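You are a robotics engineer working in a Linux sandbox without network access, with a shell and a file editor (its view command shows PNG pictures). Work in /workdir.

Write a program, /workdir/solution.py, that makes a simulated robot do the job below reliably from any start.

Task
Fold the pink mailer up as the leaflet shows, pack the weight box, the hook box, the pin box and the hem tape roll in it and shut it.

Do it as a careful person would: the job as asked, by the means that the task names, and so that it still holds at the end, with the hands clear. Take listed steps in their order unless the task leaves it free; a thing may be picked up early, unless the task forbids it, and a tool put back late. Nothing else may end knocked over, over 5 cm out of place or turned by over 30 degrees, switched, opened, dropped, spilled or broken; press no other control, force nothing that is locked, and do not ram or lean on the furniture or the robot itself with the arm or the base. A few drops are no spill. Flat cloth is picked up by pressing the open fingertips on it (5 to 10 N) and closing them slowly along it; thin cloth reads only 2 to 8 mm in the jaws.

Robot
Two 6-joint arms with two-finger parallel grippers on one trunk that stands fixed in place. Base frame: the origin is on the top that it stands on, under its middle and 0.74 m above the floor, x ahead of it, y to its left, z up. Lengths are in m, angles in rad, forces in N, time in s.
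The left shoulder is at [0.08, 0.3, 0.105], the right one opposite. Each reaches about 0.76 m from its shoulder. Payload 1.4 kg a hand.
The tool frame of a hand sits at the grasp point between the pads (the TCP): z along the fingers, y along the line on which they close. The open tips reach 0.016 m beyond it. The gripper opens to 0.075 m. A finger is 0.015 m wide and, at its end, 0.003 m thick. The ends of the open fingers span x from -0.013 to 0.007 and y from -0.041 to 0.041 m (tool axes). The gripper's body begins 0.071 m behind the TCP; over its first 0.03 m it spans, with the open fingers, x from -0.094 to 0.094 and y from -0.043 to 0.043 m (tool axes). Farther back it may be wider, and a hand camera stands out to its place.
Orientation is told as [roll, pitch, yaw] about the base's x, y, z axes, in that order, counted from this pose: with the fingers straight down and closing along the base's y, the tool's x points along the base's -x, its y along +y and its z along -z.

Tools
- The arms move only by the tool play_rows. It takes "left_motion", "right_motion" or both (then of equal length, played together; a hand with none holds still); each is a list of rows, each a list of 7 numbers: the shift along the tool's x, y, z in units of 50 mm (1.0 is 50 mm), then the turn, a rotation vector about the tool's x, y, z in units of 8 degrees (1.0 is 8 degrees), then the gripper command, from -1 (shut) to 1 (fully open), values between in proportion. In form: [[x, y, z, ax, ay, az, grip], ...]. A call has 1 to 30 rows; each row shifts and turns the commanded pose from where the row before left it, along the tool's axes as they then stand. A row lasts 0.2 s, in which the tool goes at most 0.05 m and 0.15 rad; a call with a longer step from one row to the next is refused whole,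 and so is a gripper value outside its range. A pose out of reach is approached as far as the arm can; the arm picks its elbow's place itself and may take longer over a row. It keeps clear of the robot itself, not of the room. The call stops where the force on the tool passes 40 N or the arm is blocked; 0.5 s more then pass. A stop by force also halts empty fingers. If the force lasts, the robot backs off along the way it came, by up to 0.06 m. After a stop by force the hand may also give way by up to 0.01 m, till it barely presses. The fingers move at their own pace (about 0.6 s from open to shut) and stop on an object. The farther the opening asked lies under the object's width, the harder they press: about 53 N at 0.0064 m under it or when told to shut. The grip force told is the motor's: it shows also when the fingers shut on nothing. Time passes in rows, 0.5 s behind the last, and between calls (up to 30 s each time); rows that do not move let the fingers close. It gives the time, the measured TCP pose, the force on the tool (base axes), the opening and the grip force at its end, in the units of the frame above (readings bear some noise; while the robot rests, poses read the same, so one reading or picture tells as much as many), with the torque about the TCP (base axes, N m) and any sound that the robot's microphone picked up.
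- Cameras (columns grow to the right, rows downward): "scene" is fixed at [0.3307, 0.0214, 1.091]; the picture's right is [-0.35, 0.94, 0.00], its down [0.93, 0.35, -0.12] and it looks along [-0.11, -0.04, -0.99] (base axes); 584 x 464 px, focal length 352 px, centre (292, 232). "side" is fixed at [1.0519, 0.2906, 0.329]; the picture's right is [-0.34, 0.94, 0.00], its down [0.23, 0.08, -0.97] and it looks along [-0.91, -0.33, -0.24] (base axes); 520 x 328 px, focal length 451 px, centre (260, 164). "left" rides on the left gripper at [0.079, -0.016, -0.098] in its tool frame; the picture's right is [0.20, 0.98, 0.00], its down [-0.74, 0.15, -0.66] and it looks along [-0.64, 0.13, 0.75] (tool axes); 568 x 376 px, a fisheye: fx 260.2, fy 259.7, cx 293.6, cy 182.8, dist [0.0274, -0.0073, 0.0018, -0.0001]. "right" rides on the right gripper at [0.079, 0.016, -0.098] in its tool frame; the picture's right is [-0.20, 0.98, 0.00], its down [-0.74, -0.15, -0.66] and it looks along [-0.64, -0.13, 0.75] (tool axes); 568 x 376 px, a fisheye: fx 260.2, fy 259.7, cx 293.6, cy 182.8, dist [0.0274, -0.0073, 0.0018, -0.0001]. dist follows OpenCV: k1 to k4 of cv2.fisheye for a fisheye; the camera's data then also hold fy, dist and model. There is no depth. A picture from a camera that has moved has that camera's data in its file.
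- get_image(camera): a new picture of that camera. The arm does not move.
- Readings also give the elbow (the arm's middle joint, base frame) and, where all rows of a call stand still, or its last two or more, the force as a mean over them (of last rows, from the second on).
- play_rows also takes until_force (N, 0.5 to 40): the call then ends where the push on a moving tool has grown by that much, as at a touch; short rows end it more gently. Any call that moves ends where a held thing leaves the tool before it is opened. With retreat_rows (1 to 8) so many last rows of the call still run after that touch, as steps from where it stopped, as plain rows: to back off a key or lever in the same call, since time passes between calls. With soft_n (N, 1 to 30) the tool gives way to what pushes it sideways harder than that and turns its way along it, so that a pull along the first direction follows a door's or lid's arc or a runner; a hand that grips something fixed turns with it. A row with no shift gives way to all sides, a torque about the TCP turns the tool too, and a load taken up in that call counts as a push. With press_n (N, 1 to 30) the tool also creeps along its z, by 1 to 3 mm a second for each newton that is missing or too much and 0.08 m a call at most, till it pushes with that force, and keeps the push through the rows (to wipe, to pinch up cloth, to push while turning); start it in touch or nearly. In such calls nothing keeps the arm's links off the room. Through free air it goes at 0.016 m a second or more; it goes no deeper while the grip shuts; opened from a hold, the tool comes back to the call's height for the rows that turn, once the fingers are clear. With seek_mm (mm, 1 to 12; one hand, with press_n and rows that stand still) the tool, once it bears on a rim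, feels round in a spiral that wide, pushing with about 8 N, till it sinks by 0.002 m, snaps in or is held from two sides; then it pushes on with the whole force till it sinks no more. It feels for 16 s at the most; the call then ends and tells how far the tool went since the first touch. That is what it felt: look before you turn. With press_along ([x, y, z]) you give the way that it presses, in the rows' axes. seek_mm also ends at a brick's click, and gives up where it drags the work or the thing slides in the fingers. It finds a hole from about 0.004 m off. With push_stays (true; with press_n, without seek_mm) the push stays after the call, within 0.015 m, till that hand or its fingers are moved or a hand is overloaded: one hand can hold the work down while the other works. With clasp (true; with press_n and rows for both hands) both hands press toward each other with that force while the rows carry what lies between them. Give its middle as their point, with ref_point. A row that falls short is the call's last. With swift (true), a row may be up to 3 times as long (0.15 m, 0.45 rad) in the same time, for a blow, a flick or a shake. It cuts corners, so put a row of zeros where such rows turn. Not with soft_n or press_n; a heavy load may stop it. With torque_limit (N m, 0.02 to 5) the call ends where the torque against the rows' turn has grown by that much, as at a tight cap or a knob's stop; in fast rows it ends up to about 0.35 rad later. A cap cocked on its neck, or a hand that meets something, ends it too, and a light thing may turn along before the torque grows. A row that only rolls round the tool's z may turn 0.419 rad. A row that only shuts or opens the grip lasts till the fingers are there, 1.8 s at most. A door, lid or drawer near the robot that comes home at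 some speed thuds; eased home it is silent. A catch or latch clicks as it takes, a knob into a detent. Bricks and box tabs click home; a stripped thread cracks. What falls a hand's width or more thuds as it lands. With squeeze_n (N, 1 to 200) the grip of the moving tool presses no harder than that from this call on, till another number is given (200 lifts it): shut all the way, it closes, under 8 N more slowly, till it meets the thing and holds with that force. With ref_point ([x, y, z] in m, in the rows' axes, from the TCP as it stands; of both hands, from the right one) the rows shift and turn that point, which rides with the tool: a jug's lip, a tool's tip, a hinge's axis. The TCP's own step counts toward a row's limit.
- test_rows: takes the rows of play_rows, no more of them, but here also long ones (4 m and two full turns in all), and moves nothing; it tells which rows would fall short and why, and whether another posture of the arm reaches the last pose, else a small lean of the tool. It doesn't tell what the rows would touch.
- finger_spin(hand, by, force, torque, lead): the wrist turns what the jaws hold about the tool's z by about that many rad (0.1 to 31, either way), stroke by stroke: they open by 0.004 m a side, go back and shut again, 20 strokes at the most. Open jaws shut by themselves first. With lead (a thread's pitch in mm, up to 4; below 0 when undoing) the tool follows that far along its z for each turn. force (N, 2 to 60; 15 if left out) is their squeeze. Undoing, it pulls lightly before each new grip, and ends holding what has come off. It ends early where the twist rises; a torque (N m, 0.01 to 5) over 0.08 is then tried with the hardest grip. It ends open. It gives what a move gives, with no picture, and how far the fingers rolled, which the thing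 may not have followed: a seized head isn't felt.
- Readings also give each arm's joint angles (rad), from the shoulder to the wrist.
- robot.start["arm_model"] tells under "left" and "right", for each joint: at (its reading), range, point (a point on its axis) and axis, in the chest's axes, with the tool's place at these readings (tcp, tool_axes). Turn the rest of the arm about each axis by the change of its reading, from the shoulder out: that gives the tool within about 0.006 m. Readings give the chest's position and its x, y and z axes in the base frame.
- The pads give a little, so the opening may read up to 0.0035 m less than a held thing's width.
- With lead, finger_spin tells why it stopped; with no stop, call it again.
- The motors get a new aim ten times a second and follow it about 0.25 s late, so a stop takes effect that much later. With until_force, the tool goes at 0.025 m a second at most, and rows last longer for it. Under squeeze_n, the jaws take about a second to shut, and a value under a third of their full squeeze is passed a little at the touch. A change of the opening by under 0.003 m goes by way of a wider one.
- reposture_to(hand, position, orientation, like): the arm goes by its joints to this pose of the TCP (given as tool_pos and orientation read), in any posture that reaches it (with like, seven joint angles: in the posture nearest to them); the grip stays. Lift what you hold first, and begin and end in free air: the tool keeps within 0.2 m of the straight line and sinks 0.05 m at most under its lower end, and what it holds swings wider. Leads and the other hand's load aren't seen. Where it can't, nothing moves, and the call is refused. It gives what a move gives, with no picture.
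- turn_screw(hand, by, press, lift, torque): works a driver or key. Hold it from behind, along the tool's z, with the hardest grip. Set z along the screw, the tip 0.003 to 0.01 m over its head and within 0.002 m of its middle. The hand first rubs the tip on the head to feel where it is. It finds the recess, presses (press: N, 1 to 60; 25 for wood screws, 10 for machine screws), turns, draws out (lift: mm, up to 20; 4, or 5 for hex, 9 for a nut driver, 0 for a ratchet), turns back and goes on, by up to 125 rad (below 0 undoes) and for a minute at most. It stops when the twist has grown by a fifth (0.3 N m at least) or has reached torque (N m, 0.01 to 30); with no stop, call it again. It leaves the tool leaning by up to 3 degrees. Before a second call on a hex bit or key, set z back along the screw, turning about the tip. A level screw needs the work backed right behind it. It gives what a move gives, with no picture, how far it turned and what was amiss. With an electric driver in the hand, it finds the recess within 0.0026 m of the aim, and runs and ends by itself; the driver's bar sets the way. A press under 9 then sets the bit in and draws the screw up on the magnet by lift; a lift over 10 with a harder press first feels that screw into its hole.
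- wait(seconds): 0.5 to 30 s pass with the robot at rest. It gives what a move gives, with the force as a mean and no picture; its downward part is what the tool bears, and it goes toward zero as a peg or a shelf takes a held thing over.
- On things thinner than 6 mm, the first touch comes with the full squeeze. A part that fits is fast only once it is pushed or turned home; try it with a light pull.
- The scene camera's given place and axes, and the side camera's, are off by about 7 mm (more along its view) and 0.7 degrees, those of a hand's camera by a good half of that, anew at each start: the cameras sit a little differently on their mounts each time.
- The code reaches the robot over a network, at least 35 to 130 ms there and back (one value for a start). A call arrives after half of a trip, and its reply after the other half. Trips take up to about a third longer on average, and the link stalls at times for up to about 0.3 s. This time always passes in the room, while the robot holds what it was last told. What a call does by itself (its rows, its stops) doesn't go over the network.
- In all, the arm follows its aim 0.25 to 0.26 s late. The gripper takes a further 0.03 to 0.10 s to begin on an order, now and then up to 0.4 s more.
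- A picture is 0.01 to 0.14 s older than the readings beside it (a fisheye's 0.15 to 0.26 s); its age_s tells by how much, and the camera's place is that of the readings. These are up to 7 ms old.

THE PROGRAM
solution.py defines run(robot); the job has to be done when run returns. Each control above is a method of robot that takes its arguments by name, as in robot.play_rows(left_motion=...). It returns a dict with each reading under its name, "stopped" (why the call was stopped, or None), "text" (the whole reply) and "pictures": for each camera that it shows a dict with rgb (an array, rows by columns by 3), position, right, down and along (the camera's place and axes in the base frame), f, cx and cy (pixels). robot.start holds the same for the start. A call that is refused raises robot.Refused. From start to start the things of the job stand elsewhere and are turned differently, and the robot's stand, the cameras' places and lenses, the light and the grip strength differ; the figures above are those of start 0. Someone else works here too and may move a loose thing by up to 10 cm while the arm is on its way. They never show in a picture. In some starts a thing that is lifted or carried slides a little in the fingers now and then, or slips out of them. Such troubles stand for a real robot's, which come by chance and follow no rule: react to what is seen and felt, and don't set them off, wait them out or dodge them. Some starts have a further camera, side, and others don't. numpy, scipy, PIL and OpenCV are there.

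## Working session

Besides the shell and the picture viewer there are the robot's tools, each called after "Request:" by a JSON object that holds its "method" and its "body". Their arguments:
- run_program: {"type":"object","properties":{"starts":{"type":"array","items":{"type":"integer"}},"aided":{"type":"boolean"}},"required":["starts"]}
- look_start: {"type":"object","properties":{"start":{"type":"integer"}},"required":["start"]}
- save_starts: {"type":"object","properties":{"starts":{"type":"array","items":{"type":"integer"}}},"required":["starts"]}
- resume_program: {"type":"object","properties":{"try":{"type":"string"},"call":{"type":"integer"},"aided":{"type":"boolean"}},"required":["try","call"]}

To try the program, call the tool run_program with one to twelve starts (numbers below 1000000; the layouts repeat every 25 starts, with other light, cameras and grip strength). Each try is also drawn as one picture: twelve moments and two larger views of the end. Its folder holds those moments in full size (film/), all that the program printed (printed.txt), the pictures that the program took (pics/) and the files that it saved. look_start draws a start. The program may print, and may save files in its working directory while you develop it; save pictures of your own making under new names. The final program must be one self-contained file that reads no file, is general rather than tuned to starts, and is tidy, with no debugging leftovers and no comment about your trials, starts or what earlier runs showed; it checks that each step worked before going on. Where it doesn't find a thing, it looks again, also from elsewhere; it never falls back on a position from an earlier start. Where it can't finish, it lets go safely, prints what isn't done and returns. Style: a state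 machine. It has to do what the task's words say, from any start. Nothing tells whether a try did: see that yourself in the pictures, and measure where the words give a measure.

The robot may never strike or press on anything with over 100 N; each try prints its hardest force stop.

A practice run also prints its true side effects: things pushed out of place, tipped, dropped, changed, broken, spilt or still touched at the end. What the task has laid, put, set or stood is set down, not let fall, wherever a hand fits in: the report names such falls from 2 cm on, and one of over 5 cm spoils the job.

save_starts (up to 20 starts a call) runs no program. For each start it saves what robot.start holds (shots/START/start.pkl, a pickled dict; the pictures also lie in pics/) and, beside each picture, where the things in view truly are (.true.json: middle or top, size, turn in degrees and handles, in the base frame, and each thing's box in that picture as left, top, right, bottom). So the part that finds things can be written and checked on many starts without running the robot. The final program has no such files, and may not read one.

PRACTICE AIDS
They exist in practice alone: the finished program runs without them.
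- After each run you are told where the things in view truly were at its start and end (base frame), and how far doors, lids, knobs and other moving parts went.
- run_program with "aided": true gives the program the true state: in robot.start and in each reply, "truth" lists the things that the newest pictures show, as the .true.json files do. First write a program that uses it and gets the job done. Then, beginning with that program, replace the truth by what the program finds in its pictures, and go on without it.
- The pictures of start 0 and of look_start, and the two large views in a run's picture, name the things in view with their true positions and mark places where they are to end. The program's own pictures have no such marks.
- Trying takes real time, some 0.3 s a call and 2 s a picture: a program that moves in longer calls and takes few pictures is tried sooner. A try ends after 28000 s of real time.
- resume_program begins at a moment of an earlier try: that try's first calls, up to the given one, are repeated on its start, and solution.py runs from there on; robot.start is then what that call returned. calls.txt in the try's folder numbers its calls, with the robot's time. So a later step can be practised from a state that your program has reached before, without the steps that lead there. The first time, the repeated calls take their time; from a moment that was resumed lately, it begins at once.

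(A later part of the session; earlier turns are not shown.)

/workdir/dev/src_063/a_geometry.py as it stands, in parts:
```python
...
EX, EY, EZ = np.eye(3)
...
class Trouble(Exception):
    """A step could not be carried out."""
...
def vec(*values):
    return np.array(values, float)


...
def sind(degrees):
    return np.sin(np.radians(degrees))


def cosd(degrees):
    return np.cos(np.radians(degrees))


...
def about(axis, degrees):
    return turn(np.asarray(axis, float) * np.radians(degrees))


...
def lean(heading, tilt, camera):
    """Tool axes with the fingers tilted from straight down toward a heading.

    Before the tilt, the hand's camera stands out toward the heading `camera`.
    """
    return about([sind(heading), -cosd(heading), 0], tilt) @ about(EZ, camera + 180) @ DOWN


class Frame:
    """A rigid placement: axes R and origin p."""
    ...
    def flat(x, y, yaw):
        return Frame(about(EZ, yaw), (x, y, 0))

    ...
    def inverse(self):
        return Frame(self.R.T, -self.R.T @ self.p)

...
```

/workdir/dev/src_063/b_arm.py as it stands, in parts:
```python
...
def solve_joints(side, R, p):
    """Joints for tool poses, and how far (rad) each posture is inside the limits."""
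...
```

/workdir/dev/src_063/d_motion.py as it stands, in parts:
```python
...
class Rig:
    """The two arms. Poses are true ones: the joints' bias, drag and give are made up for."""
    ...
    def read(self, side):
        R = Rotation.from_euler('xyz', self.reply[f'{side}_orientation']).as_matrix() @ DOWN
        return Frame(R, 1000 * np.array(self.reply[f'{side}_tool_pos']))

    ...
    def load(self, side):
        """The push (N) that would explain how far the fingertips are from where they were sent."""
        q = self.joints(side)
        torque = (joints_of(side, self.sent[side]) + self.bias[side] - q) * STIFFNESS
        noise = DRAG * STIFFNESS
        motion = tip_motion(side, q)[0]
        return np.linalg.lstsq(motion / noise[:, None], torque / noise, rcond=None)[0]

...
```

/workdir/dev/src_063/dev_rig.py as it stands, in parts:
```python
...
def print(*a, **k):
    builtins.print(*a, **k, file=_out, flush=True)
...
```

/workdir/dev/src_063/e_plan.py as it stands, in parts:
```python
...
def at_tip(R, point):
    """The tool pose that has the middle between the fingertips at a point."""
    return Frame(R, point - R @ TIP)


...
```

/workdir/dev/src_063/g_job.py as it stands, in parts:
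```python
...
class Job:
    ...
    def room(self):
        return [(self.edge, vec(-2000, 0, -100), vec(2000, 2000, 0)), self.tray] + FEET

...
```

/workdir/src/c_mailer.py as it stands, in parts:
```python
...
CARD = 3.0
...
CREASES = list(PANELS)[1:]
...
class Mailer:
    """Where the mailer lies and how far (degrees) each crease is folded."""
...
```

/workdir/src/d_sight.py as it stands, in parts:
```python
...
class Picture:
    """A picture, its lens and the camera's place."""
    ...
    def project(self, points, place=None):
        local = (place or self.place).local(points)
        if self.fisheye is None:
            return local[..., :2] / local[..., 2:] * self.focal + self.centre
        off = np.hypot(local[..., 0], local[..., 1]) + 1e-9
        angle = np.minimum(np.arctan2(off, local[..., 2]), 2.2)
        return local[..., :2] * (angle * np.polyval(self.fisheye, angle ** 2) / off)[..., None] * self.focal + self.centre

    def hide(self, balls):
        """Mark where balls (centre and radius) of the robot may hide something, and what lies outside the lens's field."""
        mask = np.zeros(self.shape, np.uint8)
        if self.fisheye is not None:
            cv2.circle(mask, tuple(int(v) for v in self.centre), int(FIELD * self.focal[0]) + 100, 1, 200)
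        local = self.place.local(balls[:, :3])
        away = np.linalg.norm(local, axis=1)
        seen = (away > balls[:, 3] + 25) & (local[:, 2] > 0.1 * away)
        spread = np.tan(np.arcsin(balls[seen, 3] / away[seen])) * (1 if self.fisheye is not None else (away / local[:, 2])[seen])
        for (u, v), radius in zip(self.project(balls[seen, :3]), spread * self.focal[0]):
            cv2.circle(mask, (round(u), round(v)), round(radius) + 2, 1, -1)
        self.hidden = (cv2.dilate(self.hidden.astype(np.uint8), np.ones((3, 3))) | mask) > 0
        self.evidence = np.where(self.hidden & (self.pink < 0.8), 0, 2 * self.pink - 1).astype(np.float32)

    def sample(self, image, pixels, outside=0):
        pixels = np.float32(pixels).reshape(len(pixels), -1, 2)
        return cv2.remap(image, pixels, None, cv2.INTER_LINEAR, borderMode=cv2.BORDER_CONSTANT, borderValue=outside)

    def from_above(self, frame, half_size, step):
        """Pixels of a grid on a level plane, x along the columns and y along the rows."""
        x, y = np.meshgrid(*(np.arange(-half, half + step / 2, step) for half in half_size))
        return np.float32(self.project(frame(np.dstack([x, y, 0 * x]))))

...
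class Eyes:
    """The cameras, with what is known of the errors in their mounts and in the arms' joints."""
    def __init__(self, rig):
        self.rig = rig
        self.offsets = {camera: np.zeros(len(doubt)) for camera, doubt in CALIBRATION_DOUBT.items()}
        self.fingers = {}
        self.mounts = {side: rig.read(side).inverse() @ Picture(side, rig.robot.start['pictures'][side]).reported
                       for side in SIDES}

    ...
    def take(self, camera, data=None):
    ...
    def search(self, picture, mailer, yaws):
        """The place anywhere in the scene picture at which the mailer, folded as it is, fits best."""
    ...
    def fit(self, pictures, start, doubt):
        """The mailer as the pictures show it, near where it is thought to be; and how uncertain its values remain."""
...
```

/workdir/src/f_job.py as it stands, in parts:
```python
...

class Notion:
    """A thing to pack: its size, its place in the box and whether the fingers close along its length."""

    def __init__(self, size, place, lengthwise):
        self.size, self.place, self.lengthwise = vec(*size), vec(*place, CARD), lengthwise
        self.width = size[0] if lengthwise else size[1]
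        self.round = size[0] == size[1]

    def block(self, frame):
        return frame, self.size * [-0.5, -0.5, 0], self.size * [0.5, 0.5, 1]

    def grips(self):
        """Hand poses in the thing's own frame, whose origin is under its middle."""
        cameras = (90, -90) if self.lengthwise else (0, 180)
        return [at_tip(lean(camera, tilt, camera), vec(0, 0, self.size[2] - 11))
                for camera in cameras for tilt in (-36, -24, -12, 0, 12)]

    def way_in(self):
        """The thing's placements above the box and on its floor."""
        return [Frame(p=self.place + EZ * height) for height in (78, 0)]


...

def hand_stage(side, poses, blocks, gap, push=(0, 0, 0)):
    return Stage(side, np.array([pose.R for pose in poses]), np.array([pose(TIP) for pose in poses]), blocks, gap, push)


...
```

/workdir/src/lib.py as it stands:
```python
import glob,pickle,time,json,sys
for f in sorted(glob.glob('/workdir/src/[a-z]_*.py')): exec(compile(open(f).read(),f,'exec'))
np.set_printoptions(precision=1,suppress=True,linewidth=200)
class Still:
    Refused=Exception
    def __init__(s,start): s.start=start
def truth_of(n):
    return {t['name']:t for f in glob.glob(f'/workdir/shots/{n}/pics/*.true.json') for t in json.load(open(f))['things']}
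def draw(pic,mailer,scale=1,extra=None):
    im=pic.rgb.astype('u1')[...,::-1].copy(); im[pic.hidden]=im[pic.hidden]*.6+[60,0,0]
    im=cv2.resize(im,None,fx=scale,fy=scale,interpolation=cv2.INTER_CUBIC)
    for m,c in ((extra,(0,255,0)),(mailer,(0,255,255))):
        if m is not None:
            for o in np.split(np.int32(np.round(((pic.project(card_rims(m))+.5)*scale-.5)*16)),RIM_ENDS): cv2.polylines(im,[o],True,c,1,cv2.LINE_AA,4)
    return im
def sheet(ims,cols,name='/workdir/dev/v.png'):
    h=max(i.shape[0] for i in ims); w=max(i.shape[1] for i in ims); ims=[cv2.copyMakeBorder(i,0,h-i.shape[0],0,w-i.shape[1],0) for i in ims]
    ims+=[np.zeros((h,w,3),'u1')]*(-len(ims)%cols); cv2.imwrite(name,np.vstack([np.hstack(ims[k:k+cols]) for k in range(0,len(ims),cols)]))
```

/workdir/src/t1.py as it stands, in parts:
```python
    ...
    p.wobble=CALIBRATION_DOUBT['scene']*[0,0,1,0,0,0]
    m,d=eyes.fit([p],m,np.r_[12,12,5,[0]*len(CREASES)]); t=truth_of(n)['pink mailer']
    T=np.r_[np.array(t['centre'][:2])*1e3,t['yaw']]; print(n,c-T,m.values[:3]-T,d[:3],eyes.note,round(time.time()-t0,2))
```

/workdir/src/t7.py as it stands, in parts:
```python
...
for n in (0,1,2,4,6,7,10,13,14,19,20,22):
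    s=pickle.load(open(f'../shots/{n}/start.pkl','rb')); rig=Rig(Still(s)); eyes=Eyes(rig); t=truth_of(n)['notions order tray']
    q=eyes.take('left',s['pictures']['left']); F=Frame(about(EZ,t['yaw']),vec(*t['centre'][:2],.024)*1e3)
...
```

View /workdir/dev/v.png

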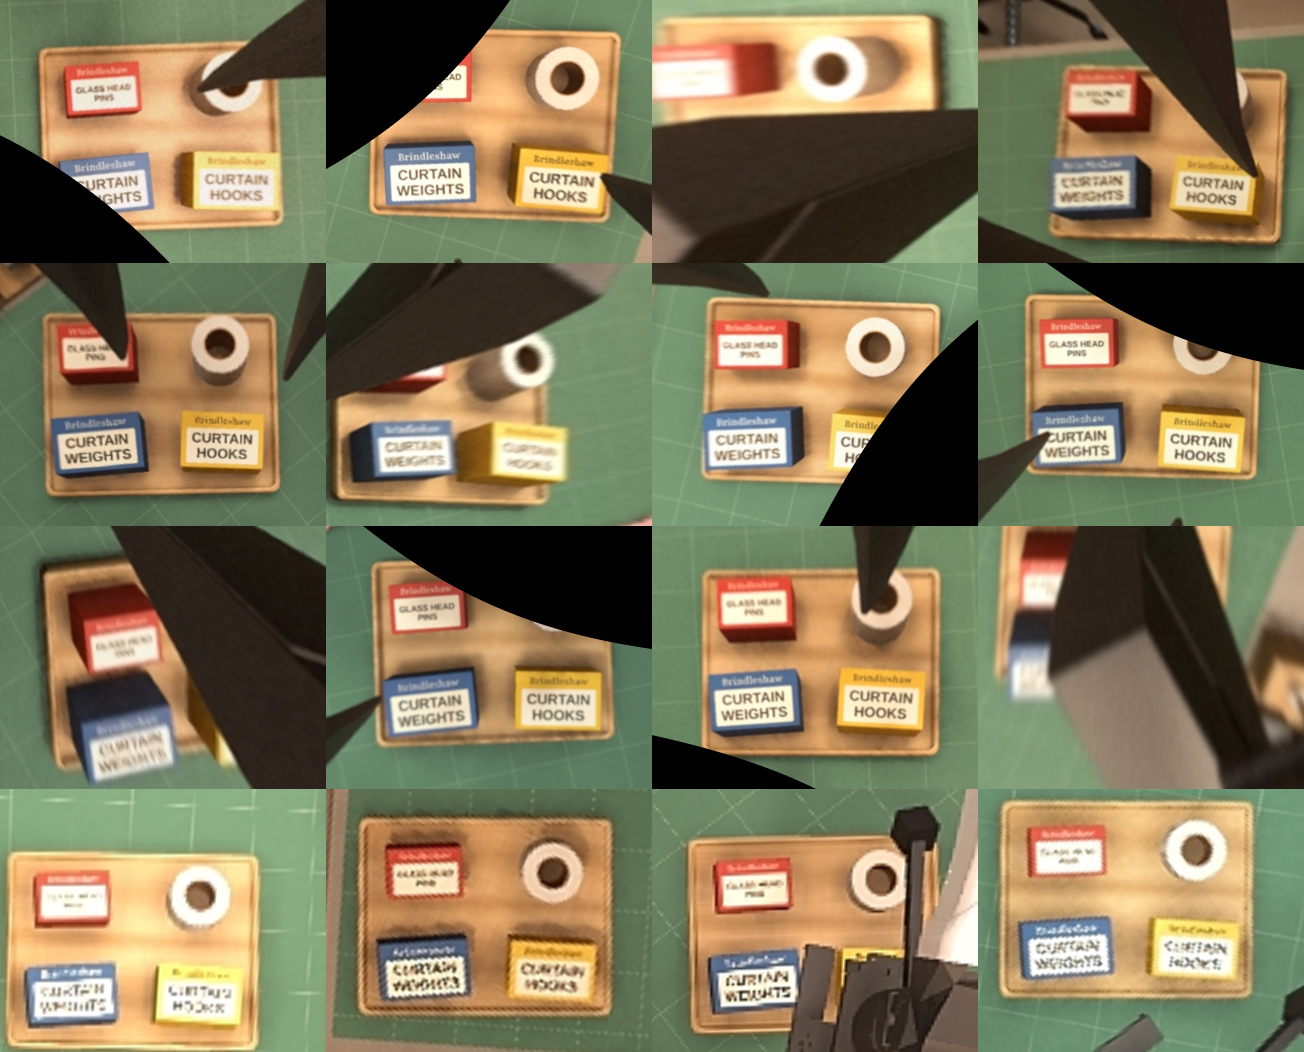

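```bash
cd /workdir/src; cat > d_things.py <<'E'


# ---------------------------------------------------------------- seeing the table and the things on it

TRAY_SIZE, TRAY_FLOOR, TRAY_RIM = (205, 160), 5.0, 9.0
MAT_MARGIN = 12.0


def ramp(values, low, high):
    return np.clip((values - low) / (high - low), 0, 1)


def colour_share(picture, colour):
    """How much each pixel looks like a colour, from 0 to 1."""
    bright = picture.rgb.max(2) + 8
    red, green, blue = cv2.split(picture.rgb / bright[..., None])
    tests = {'green': lambda: ramp(green - np.maximum(red, blue), 0, 0.08),
             'wood': lambda: ramp(green - blue, 0.08, 0.16) * ramp(red - green, 0.04, 0.12),
             'blue': lambda: ramp(blue - np.maximum(red, 0.8 * green), 0.08, 0.22),
             'yellow': lambda: ramp(green - blue, 0.3, 0.45) * ramp(red - green, -0.1, -0.03),
             'red': lambda: ramp(red - green, 0.33, 0.48) * ramp(green - blue, 0.25, 0.15),
             'white': lambda: ramp(blue, 0.6, 0.76) * ramp(np.minimum(red, green), 0.78, 0.87) * ramp(bright, 80, 130)}
    return np.float32(tests[colour]())


def plan_view(pictures, colours, frame, half_size, step):
    """The colours on a level plane, as the pictures show it between them."""
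    total, count = 0, 1e-6
    for picture in pictures:
        pixels = picture.from_above(frame, half_size, step)
        seen = picture.sample(np.float32(~picture.covered), pixels)[..., None]
        total = total + seen * np.dstack([picture.sample(colour_share(picture, colour), pixels) for colour in colours])
        count = count + seen
    return np.float32(total / count)


def locate(pictures, colours, pattern, centre, reach, rounded=False):
    """How well a pattern fits at best within reach of a point, and its placement there.

    The pattern gives, for points (x, y), a list of regions with the weight of each colour in them.
    """
    half = max(pattern.size) * 0.6 + 22
    frame, yaws = Frame(p=centre), np.arange(0, 360, 10)
    for step in (max(pattern.size) / 36, max(pattern.size) / 100):
        count = int(half / step)
        plan = plan_view(pictures, colours, frame, [(count + int(reach / step)) * step] * 2, step)
        y, x = np.mgrid[-count:count + 1, -count:count + 1] * step
        best = (-np.inf,)
        for yaw in yaws[:1] if rounded else yaws:
            regions = pattern(x * cosd(yaw) + y * sind(yaw), y * cosd(yaw) - x * sind(yaw))
            stamp = sum(region[..., None] / region.sum() * vec(*weights) for region, weights in regions)
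            _, score, _, corner = cv2.minMaxLoc(cv2.matchTemplate(plan, np.float32(stamp), cv2.TM_CCORR))
            best = max(best, (score, yaw, *corner))
        frame = Frame(p=frame(np.r_[(vec(*best[2:]) - int(reach / step)) * step, 0]))
        reach, yaws = 3 * step, best[1] + np.arange(-8, 8.1, 1)
    return best[0], Frame(about(EZ, best[1]), frame.p)


class Pattern:
    """What a thing of a size looks like from above."""

    def __init__(self, kind, size):
        self.kind, self.size = kind, size[:2]

    def __call__(self, x, y):
        length, width = self.size
        beyond = np.maximum(np.abs(x) - length / 2, np.abs(y) - width / 2)
        inside, around = beyond < 0, (beyond > 1) & (beyond < 9)
        if self.kind == 'tray':
            return [(inside & (beyond > -12), (0.3, -0.3)), (inside, (0.2, -0.5)), (around, (-0.3, 0.5))]
        if self.kind == 'ring':
            radius = np.hypot(x, y) / length
            return [((radius > 0.27) & (radius < 0.49), (1,)), (radius < 0.22, (-0.6,)), ((radius > 0.52) & (radius < 0.68), (-0.6,))]
        if self.kind == 'underside':
            return [(inside, (0.8, -0.5)), (around, (-0.8, 0))]
        label = (np.abs(x) < 0.43 * length) & (y > -0.41 * width) & (y < 0.19 * width)
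        return [(label, (-0.4, 0.6)), (inside & ~label, (0.7, -0.3)), (around, (-0.2, -0.1))]


def find_tray(pictures):
    score, frame = locate(pictures, ('wood', 'green'), Pattern('tray', TRAY_SIZE), vec(250, 0, TRAY_RIM), 650)
    if score < 0.45:
        raise Trouble('the tray is not to be seen')
    return Frame.flat(*frame.p[:2], frame.yaw)


def find_edge(pictures, blank):
    """The table's edge in front of the blank, as a frame whose y axis points onto the table."""
    frame, step = blank @ Frame(p=(0, -260, 0)), 2.0
    green = plan_view(pictures, ['green'], frame, (260, 120), step)[::-1, :, 0]
    rows = np.cumsum(green - 0.5, 0).argmax(0)
    points = np.column_stack([np.arange(len(rows)) * step - 260, 120 - (rows + 0.5) * step])
    half = len(points) // 2
    slope = np.median((points[-half:, 1] - points[:half, 1]) / (points[-half:, 0] - points[:half, 0]))
    offsets = points[:, 1] - slope * points[:, 0]
    near = np.abs(offsets - np.median(offsets)) < 4
    if near.mean() < 0.4:
        raise Trouble('the table\'s edge is not to be seen')
    slope, offset = np.polyfit(*points[near].T, 1)
    return frame @ Frame.flat(0, offset - MAT_MARGIN, np.degrees(np.arctan(slope)))


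class Notion:
    """A thing to pack: its size and colour, its place in the box and whether the fingers close along its length."""

    def __init__(self, size, colour, place, lengthwise):
        self.size, self.colour, self.place, self.lengthwise = vec(*size), colour, vec(*place, CARD), lengthwise
        self.width = size[0] if lengthwise else size[1]
        self.round = size[0] == size[1]

    def find(self, pictures, near, reach):
        """Its placement, with the origin under its middle, if it shows within reach of a point on what it stands on."""
        top = near + EZ * self.size[2]
        colours = ['white'] if self.round else [self.colour, 'white']
        for kind in ['ring'] if self.round else ['label', 'underside']:
            score, frame = locate(pictures, colours, Pattern(kind, self.size), top, reach, self.round)
            self.score = score
            if score > 0.5:
                return Frame(p=-EZ * self.size[2]) @ frame
        return None

    def block(self, frame):
        return frame, self.size * [-0.5, -0.5, 0], self.size * [0.5, 0.5, 1]

    def grips(self):
        """Hand poses in the thing's own frame."""
        cameras = (90, -90) if self.lengthwise else (0, 180)
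        return [at_tip(lean(camera, tilt, camera), vec(0, 0, self.size[2] - 11))
                for camera in cameras for tilt in (-36, -24, -12, 0, 12)]

    def way_in(self):
        """The thing's placements above the box and on its floor."""
        return [Frame(p=self.place + EZ * height) for height in (78, 0)]


NOTIONS = {
    'weight box': Notion((72, 46, 18), 'blue', (-41, 2), False),
    'hook box': Notion((68, 46, 20), 'yellow', (41, 2), False),
    'pin box': Notion((60, 40, 18), 'red', (-32, -27), True),
    'hem tape roll': Notion((48, 48, 20), 'white', (36, -26), True),
}
E
python3 - <<'E'
s=open('f_job.py').read()
a=s.index('class Notion:'); b=s.index('def hand_stage')
s=s[:a]+s[b:]
open('f_job.py','w').write(s)
s=open('d_sight.py').read()
s=s.replace("""        self.hidden = (cv2.dilate(self.hidden.astype(np.uint8), np.ones((3, 3))) | mask) > 0
""","""        self.covered = mask > 0
        self.hidden = (cv2.dilate(self.hidden.astype(np.uint8), np.ones((3, 3))) | mask) > 0
""")
open('d_sight.py','w').write(s)
E
cat > t8.py <<'E'
exec(open('lib.py').read())
for n in range(25):
    s=pickle.load(open(f'../shots/{n}/start.pkl','rb')); rig=Rig(Still(s)); eyes=Eyes(rig); T=truth_of(n); t0=time.time()
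    p=eyes.take('scene',s['pictures']['scene']); m=eyes.search(p,Mailer(Frame()),range(0,360,8)); p.wobble=p.wobble*0+1e-4; m,d=eyes.fit([p],m,np.r_[12,12,5,[0]*len(CREASES)])
    tf=lambda t:Frame.flat(t['centre'][0]*1e3,t['centre'][1]*1e3,t['yaw']); G=tf(T['pink mailer'])@m.frame.inverse()
    e=m.frame.inverse()@find_edge([p],m.frame); sc,tr=locate([p], ('wood', 'green'), Pattern('tray', TRAY_SIZE), vec(250, 0, TRAY_RIM), 650); d=tf(T['notions order tray']).inverse()@G@tr
    o=[]
    for k,N in NOTIONS.items():
        f=N.find([p],np.r_[tr.p[:2],5],200)
        if f is None: o.append(f'-({N.score:.2f})')
        elif k in T: x=tf(T[k]).inverse()@G@f; o.append(f'{x.p[:2].round()}{x.yaw:.0f}({N.score:.2f})')
        else: o.append(f'?({N.score:.2f})')
    print(n,'edge %.1f %.1f'%(e.p[1],e.yaw),'tray %.2f'%sc,d.p[:2].round(),round(d.yaw),*o,round(time.time()-t0,1))
E
OMP_NUM_THREADS=1 python3 t8.py | sed -E 's/ +/ /g; s/\. / /g; s/\.\]/]/g'
```

```text
0 edge -163.1 -2.9 tray 0.60 [ 1 -4] 0 -(0.00) [-1 -2]0(0.63) [-3 -3]-4(0.56) [ 0 -1]38(0.90) 2.4
1 edge -168.6 -0.2 tray 0.62 [-5 1] 180 [-2 1]2(0.80) [-4 3]2(0.63) [-3 2]-0(0.91) -(0.32) 1.5
2 edge -169.3 -0.1 tray 0.88 [-2 -0] 180 [-1 0]-0(0.92) [-0 0]-0(0.85) [-0 -0]-0(1.03) [-1 -0]-140(0.93) 1.4
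3 edge -165.4 -0.4 tray 0.46 [-6 5] -179 [-4 6]1(0.64) -(0.01) [-4 4]-0(1.01) -(0.47) 2.2
4 edge -169.9 -0.2 tray 0.60 [-3 2] 0 [-4 1]0(0.68) -(0.12) [-3 1]0(0.88) [-3 0]133(0.95) 2.3
5 edge -161.8 -2.4 tray 0.69 [ 6 -1] 0 -(0.01) [6 0]-0(0.67) [ 8 -2]-1(0.72) [ 5 -0]121(0.71) 2.3
6 edge -166.9 -0.1 tray 0.44 [ 573 -238] -53 -(0.00) -(0.01) -(0.10) -(0.05) 2.9
7 edge -167.6 -0.2 tray 0.87 [ 3 -1] 0 [ 3 -2]-1(0.83) [ 2 -2]-0(1.02) [ 3 -3]-1(0.93) [ 2 -2]50(0.96) 1.5
8 edge -170.7 0.3 tray 0.87 [1 1] -180 [1 0]0(0.96) [-1 1]0(0.93) [1 0]0(0.93) [1 0]-153(0.95) 1.6
9 edge -164.7 -3.4 tray 0.79 [-1 1] -180 -(0.09) [-2 1]1(0.60) [-1 2]1(0.78) -(0.42) 1.9
10 edge -167.4 -0.2 tray 0.61 [7 2] 0 -(0.08) [8 4]-1(0.68) -(0.10) [4 2]115(0.91) 2.4
11 edge -168.5 0.2 tray 0.79 [-0 0] 0 [0 1]-0(0.83) [-1 1]1(0.92) [-1 0]-0(0.81) [-1 0]-99(0.94) 1.5
12 edge -166.2 -3.7 tray 0.65 [-1 1] 179 [-1 -1]4(0.66) [ 1 -2]-0(0.83) [-1 -2]-0(0.92) [-0 -1]180(0.93) 1.4
13 edge -168.4 0.2 tray 0.78 [-2 5] -180 [-1 4]0(0.75) [-4 4]1(0.75) [-2 3]0(0.91) -(0.41) 1.5
14 edge -167.0 0.0 tray 0.89 [-6 -6] -180 [-6 -5]0(0.73) [-7 -4]0(0.93) [-6 -6]-1(0.96) [-8 -6]-29(0.89) 1.8
15 edge -167.5 -0.2 tray 0.62 [ 1 -7] 0 -(0.04) [ 0 -12]180(0.73) -(0.08) -(0.34) 2.5
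16 edge -168.1 0.2 tray 0.84 [1 0] -180 [2 2]0(0.64) [1 3]0(0.64) [1 1]0(0.87) -(0.38) 1.7
17 edge -162.9 -2.9 tray 0.67 [3 1] -1 -(0.09) [4 1]0(0.63) [ 5 -1]-2(0.70) -(0.48) 1.6
18 edge -165.8 -3.7 tray 0.75 [0 1] 0 [ 0 -0]0(0.73) [0 0]1(0.67) [-0 2]1(0.93) [0 2]22(0.65) 1.3
19 edge -166.9 -0.1 tray 0.58 [-3 6] -180 -(0.17) -(0.05) [-2 4]0(0.79) [-3 4]-133(0.60) 1.9
20 edge -167.1 -0.1 tray 0.53 [ 4 -5] 0 -(0.08) [ 1 -13]180(0.52) [ 4 -4]-0(0.81) -(0.12) 1.7
21 edge -169.3 -0.2 tray 0.52 [-2 0] 180 [-1 -1]-1(0.80) -(0.01) -(0.08) -(0.22) 2.0
22 edge -169.8 0.2 tray 0.86 [-2 -0] -180 [-2 1]0(0.71) [-2 1]0(0.76) [-2 1]0(0.92) -(0.38) 1.4
23 edge -166.1 -0.3 tray 0.45 [-453 -306] -100 -(0.00) -(0.01) -(0.28) -(0.19) 2.3
24 edge -167.7 -0.2 tray 0.52 [ 3 -1] 0 -(0.02) [6 0]-0(0.70) -(0.09) [ 1 -1]128(0.79) 2.2
```

```bash
cd /workdir/src; cat > t9.py <<'E'
exec(open('lib.py').read())
ims=[]
for n in range(25):
    s=pickle.load(open(f'../shots/{n}/start.pkl','rb')); rig=Rig(Still(s)); eyes=Eyes(rig); T=truth_of(n); t0=time.time()
    p=eyes.take('scene',s['pictures']['scene']); m=eyes.search(p,Mailer(Frame()),range(0,360,8)); p.wobble=p.wobble*0+1e-4; m,d=eyes.fit([p],m,np.r_[12,12,5,[0]*len(CREASES)])
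    tf=lambda t:Frame.flat(t['centre'][0]*1e3,t['centre'][1]*1e3,t['yaw']); G=m.frame@tf(T['pink mailer']).inverse()
    if n in (0,2,9,11): ims.append(p.sample(p.rgb,p.from_above(m.frame@Frame(p=(0,-178,0)),(300,70),1))[::-1,:,::-1].astype('u1')); ims[-1][70,::6]=(0,0,255)
    if n in (1,2,3,9,11,13,16,17,22) and 'hem tape roll' in T:
        a=np.arange(0,6.28,.3); ring=p.sample(p.rgb,p.project((G@tf(T['hem tape roll']))(np.c_[18*np.cos(a),18*np.sin(a),25+0*a])))[:,0]
        wood=p.sample(p.rgb,p.project((G@tf(T['notions order tray']))(np.c_[np.linspace(-90,90,20),np.zeros(20),np.full(20,5)])))[:,0]
        f=lambda v:(np.percentile(v,70,axis=0).round(), (100*np.percentile(v,70,axis=0)/(np.percentile(v,70,axis=0).max()+8)).round())
        print(n,*f(ring),*f(wood),np.percentile(p.rgb.reshape(-1,3),99.5,axis=0))
sheet(ims,2)
E
OMP_NUM_THREADS=1 python3 t9.py | sed -E 's/ +/ /g; s/\. / /g; s/\.\]/]/g'
```

```text
1 [255 253 223] [97 96 85] [243 188 124] [97 75 49] [255 255 254]
2 [250 232 209] [97 90 81] [227 174 118] [97 74 50] [255 255 246]
3 [248 223 194] [97 87 76] [221 164 112] [97 72 49] [255 255 255]
9 [236 206 173] [97 85 71] [198 150 100] [96 73 48] [255 240 210]
11 [255 255 251] [97 97 96] [255 223 153] [97 85 58] [255 255 255]
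13 [252 218 184] [97 84 71] [226 167 105] [97 71 45] [255 255 235]
16 [245 212 181] [97 84 71] [213 154 98] [96 70 44] [255 237 214]
17 [243 211 183] [97 84 73] [194 142 93] [96 70 46] [254 231 208]
22 [245 210 178] [97 83 70] [211 154 99] [96 70 45] [255 224 193]
```

View /workdir/dev/v.png

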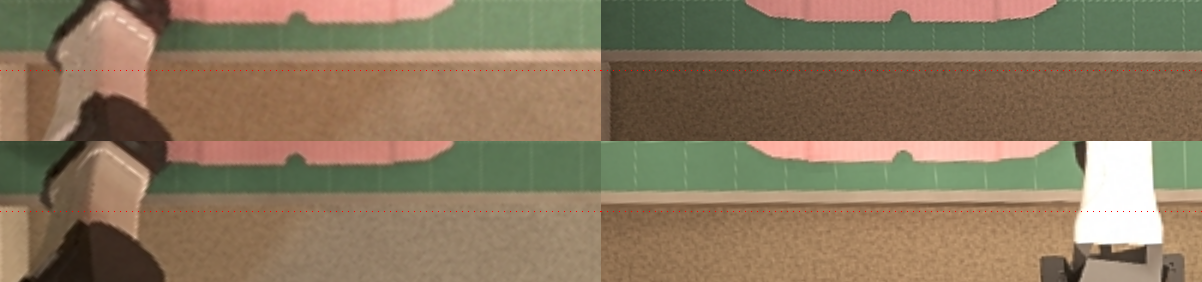

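```bash
cd /workdir/src; python3 - <<'E'
s=open('d_things.py').read()
a=s.index("    rows = np.cumsum(green"); b=s.index("class Notion")
s=s[:a]+'''    rows = np.cumsum(green - 0.5, 0).argmax(0)
    points = np.column_stack([np.arange(len(rows)) * step - 260, 120 - (rows + 0.5) * step])[rows > 0]
    offsets = points[:, 1] - np.arange(-0.2, 0.2, 0.01)[:, None] * points[:, 0]
    lines = (np.abs(offsets[:, ::8, None] - offsets[:, None]) < 3).reshape(-1, len(points))
    if len(points) < 80 or lines.sum(1).max() < 80:
        raise Trouble('the table\\'s edge is not to be seen')
    slope, offset = np.polyfit(*points[lines[lines.sum(1).argmax()]].T, 1)
    return frame @ Frame.flat(0, offset - MAT_MARGIN, np.degrees(np.arctan(slope)))


'''+s[b:]
s=s.replace("ramp(blue, 0.6, 0.76) * ramp(np.minimum(red, green), 0.78, 0.87)","ramp(blue, 0.57, 0.69) * ramp(np.minimum(red, green), 0.76, 0.82)")
s=s.replace("MAT_MARGIN = 12.0","MAT_MARGIN = 13.0")
open('d_things.py','w').write(s)
E
OMP_NUM_THREADS=1 python3 t8.py | sed -E 's/ +/ /g; s/\. / /g; s/\.\]/]/g' | awk '{print $1,$3,$4,$6,$NF, $(NF-1)}' | tr '\n' '|'
```

```text
0 -168.7 0.2 0.60 1.8 -0]38(0.94)|1 -169.9 -0.0 0.62 1.8 -(0.34)|2 -170.3 -0.1 0.88 1.5 -0]-140(0.95)|3 -166.4 -0.4 0.46 1.8 4]-108(0.54)|4 -170.9 -0.2 0.60 1.8 0]133(0.96)|5 -167.9 -0.1 0.69 1.8 -0]121(0.90)|6 -167.9 -0.1 0.44 2.3 -(0.14)|7 -168.6 -0.2 0.87 1.4 -2]50(0.97)|8 -171.7 0.3 0.87 1.4 1]-153(0.91)|9 -171.8 0.3 0.79 1.4 1]-117(0.90)|10 -168.4 -0.2 0.61 1.7 2]115(0.94)|11 -169.5 0.2 0.79 1.4 0]-99(0.91)|12 -172.7 0.2 0.65 1.4 -1]180(0.95)|13 -169.4 0.2 0.78 1.4 3]-132(0.88)|14 -168.0 0.0 0.89 1.4 -6]-29(0.96)|15 -168.5 -0.2 0.62 2.0 -(0.38)|16 -169.1 0.2 0.84 1.8 1]168(0.88)|17 -169.2 0.2 0.67 1.4 -1]124(0.92)|18 -172.2 0.0 0.75 1.3 2]22(0.92)|19 -167.9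 -0.1 0.58 1.9 4]-133(0.71)|20 -168.1 -0.1 0.53 1.6 -(0.15)|21 -170.3 -0.2 0.52 1.9 -(0.24)|22 -170.8 0.2 0.86 1.4 2]-70(0.90)|23 -167.1 -0.3 0.45 1.9 -(0.26)|24 -168.7 -0.1 0.52 1.9 -1]128(0.94)|
```

```bash
cd /workdir/src; df -h /workdir | tail -1; du -sh ../runs; ls ../runs/024_start0/pics | head -8; head -12 ../runs/024_start0/calls.txt | cut -c1-150; cat > t10.py <<'E'
exec(open('lib.py').read())
s=pickle.load(open('../shots/2/start.pkl','rb')); rig=Rig(Still(s)); eyes=Eyes(rig); side='right'
pic=Picture(side,s['pictures'][side]); P=vec(340,-290,200); out=[]
T=np.array([(x,y,z) for x in (120,250,380) for y in (-130,0,130) for z in (0,120)],float)
for h in range(60,130,10):
  for t in range(20,65,5):
    for c in range(180,320,10):
        F=Frame(lean(h,t,c),P); q,room=solve_joints(side,F.R,F.p)
        if room[0]<.2: continue
        px=pic.project(T,F@eyes.mounts[side]); d=np.linalg.norm(px-pic.centre,axis=1)
        ok=(px[:,1]>15)&(px[:,1]<200+.5*np.abs(px[:,0]-310))&(d<255)
        out.append((ok.sum()-np.abs(q[0,3:]).sum()*.7,ok.sum(),h,t,c,np.degrees(q[0]).round()))
for o in sorted(out,key=lambda o:-o[0])[:5]: print(o[1:])
E
OMP_NUM_THREADS=1 python3 t10.py
```

```text
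/dev/vda        252G  2.2G   80G   3% /
600M	../runs
000_left.json
000_left.png
000_right.json
000_right.png
000_scene.json
000_scene.png
000_side.json
000_side.png
1 2.9 s play_rows
2 4.0 s wait
3 4.1 s get_image
4 5.9 s play_rows
5 7.0 s wait
6 7.0 s get_image
7 13.9 s play_rows
8 15.1 s play_rows
9 16.2 s wait
10 16.2 s get_image
11 17.9 s play_rows
12 19.0 s wait
(np.int64(18), 60, 40, 270, array([-12., -12., 102.,  75., -38., -97.]))
(np.int64(18), 60, 45, 270, array([-15., -14., 105.,  74., -43., -99.]))
(np.int64(17), 60, 40, 260, array([-12., -11., 101.,  75., -38., -87.]))
(np.int64(17), 60, 50, 270, array([ -18.,  -14.,  107.,   73.,  -49., -102.]))
(np.int64(17), 60, 55, 270, array([ -21.,  -15.,  110.,   72.,  -54., -104.]))
```

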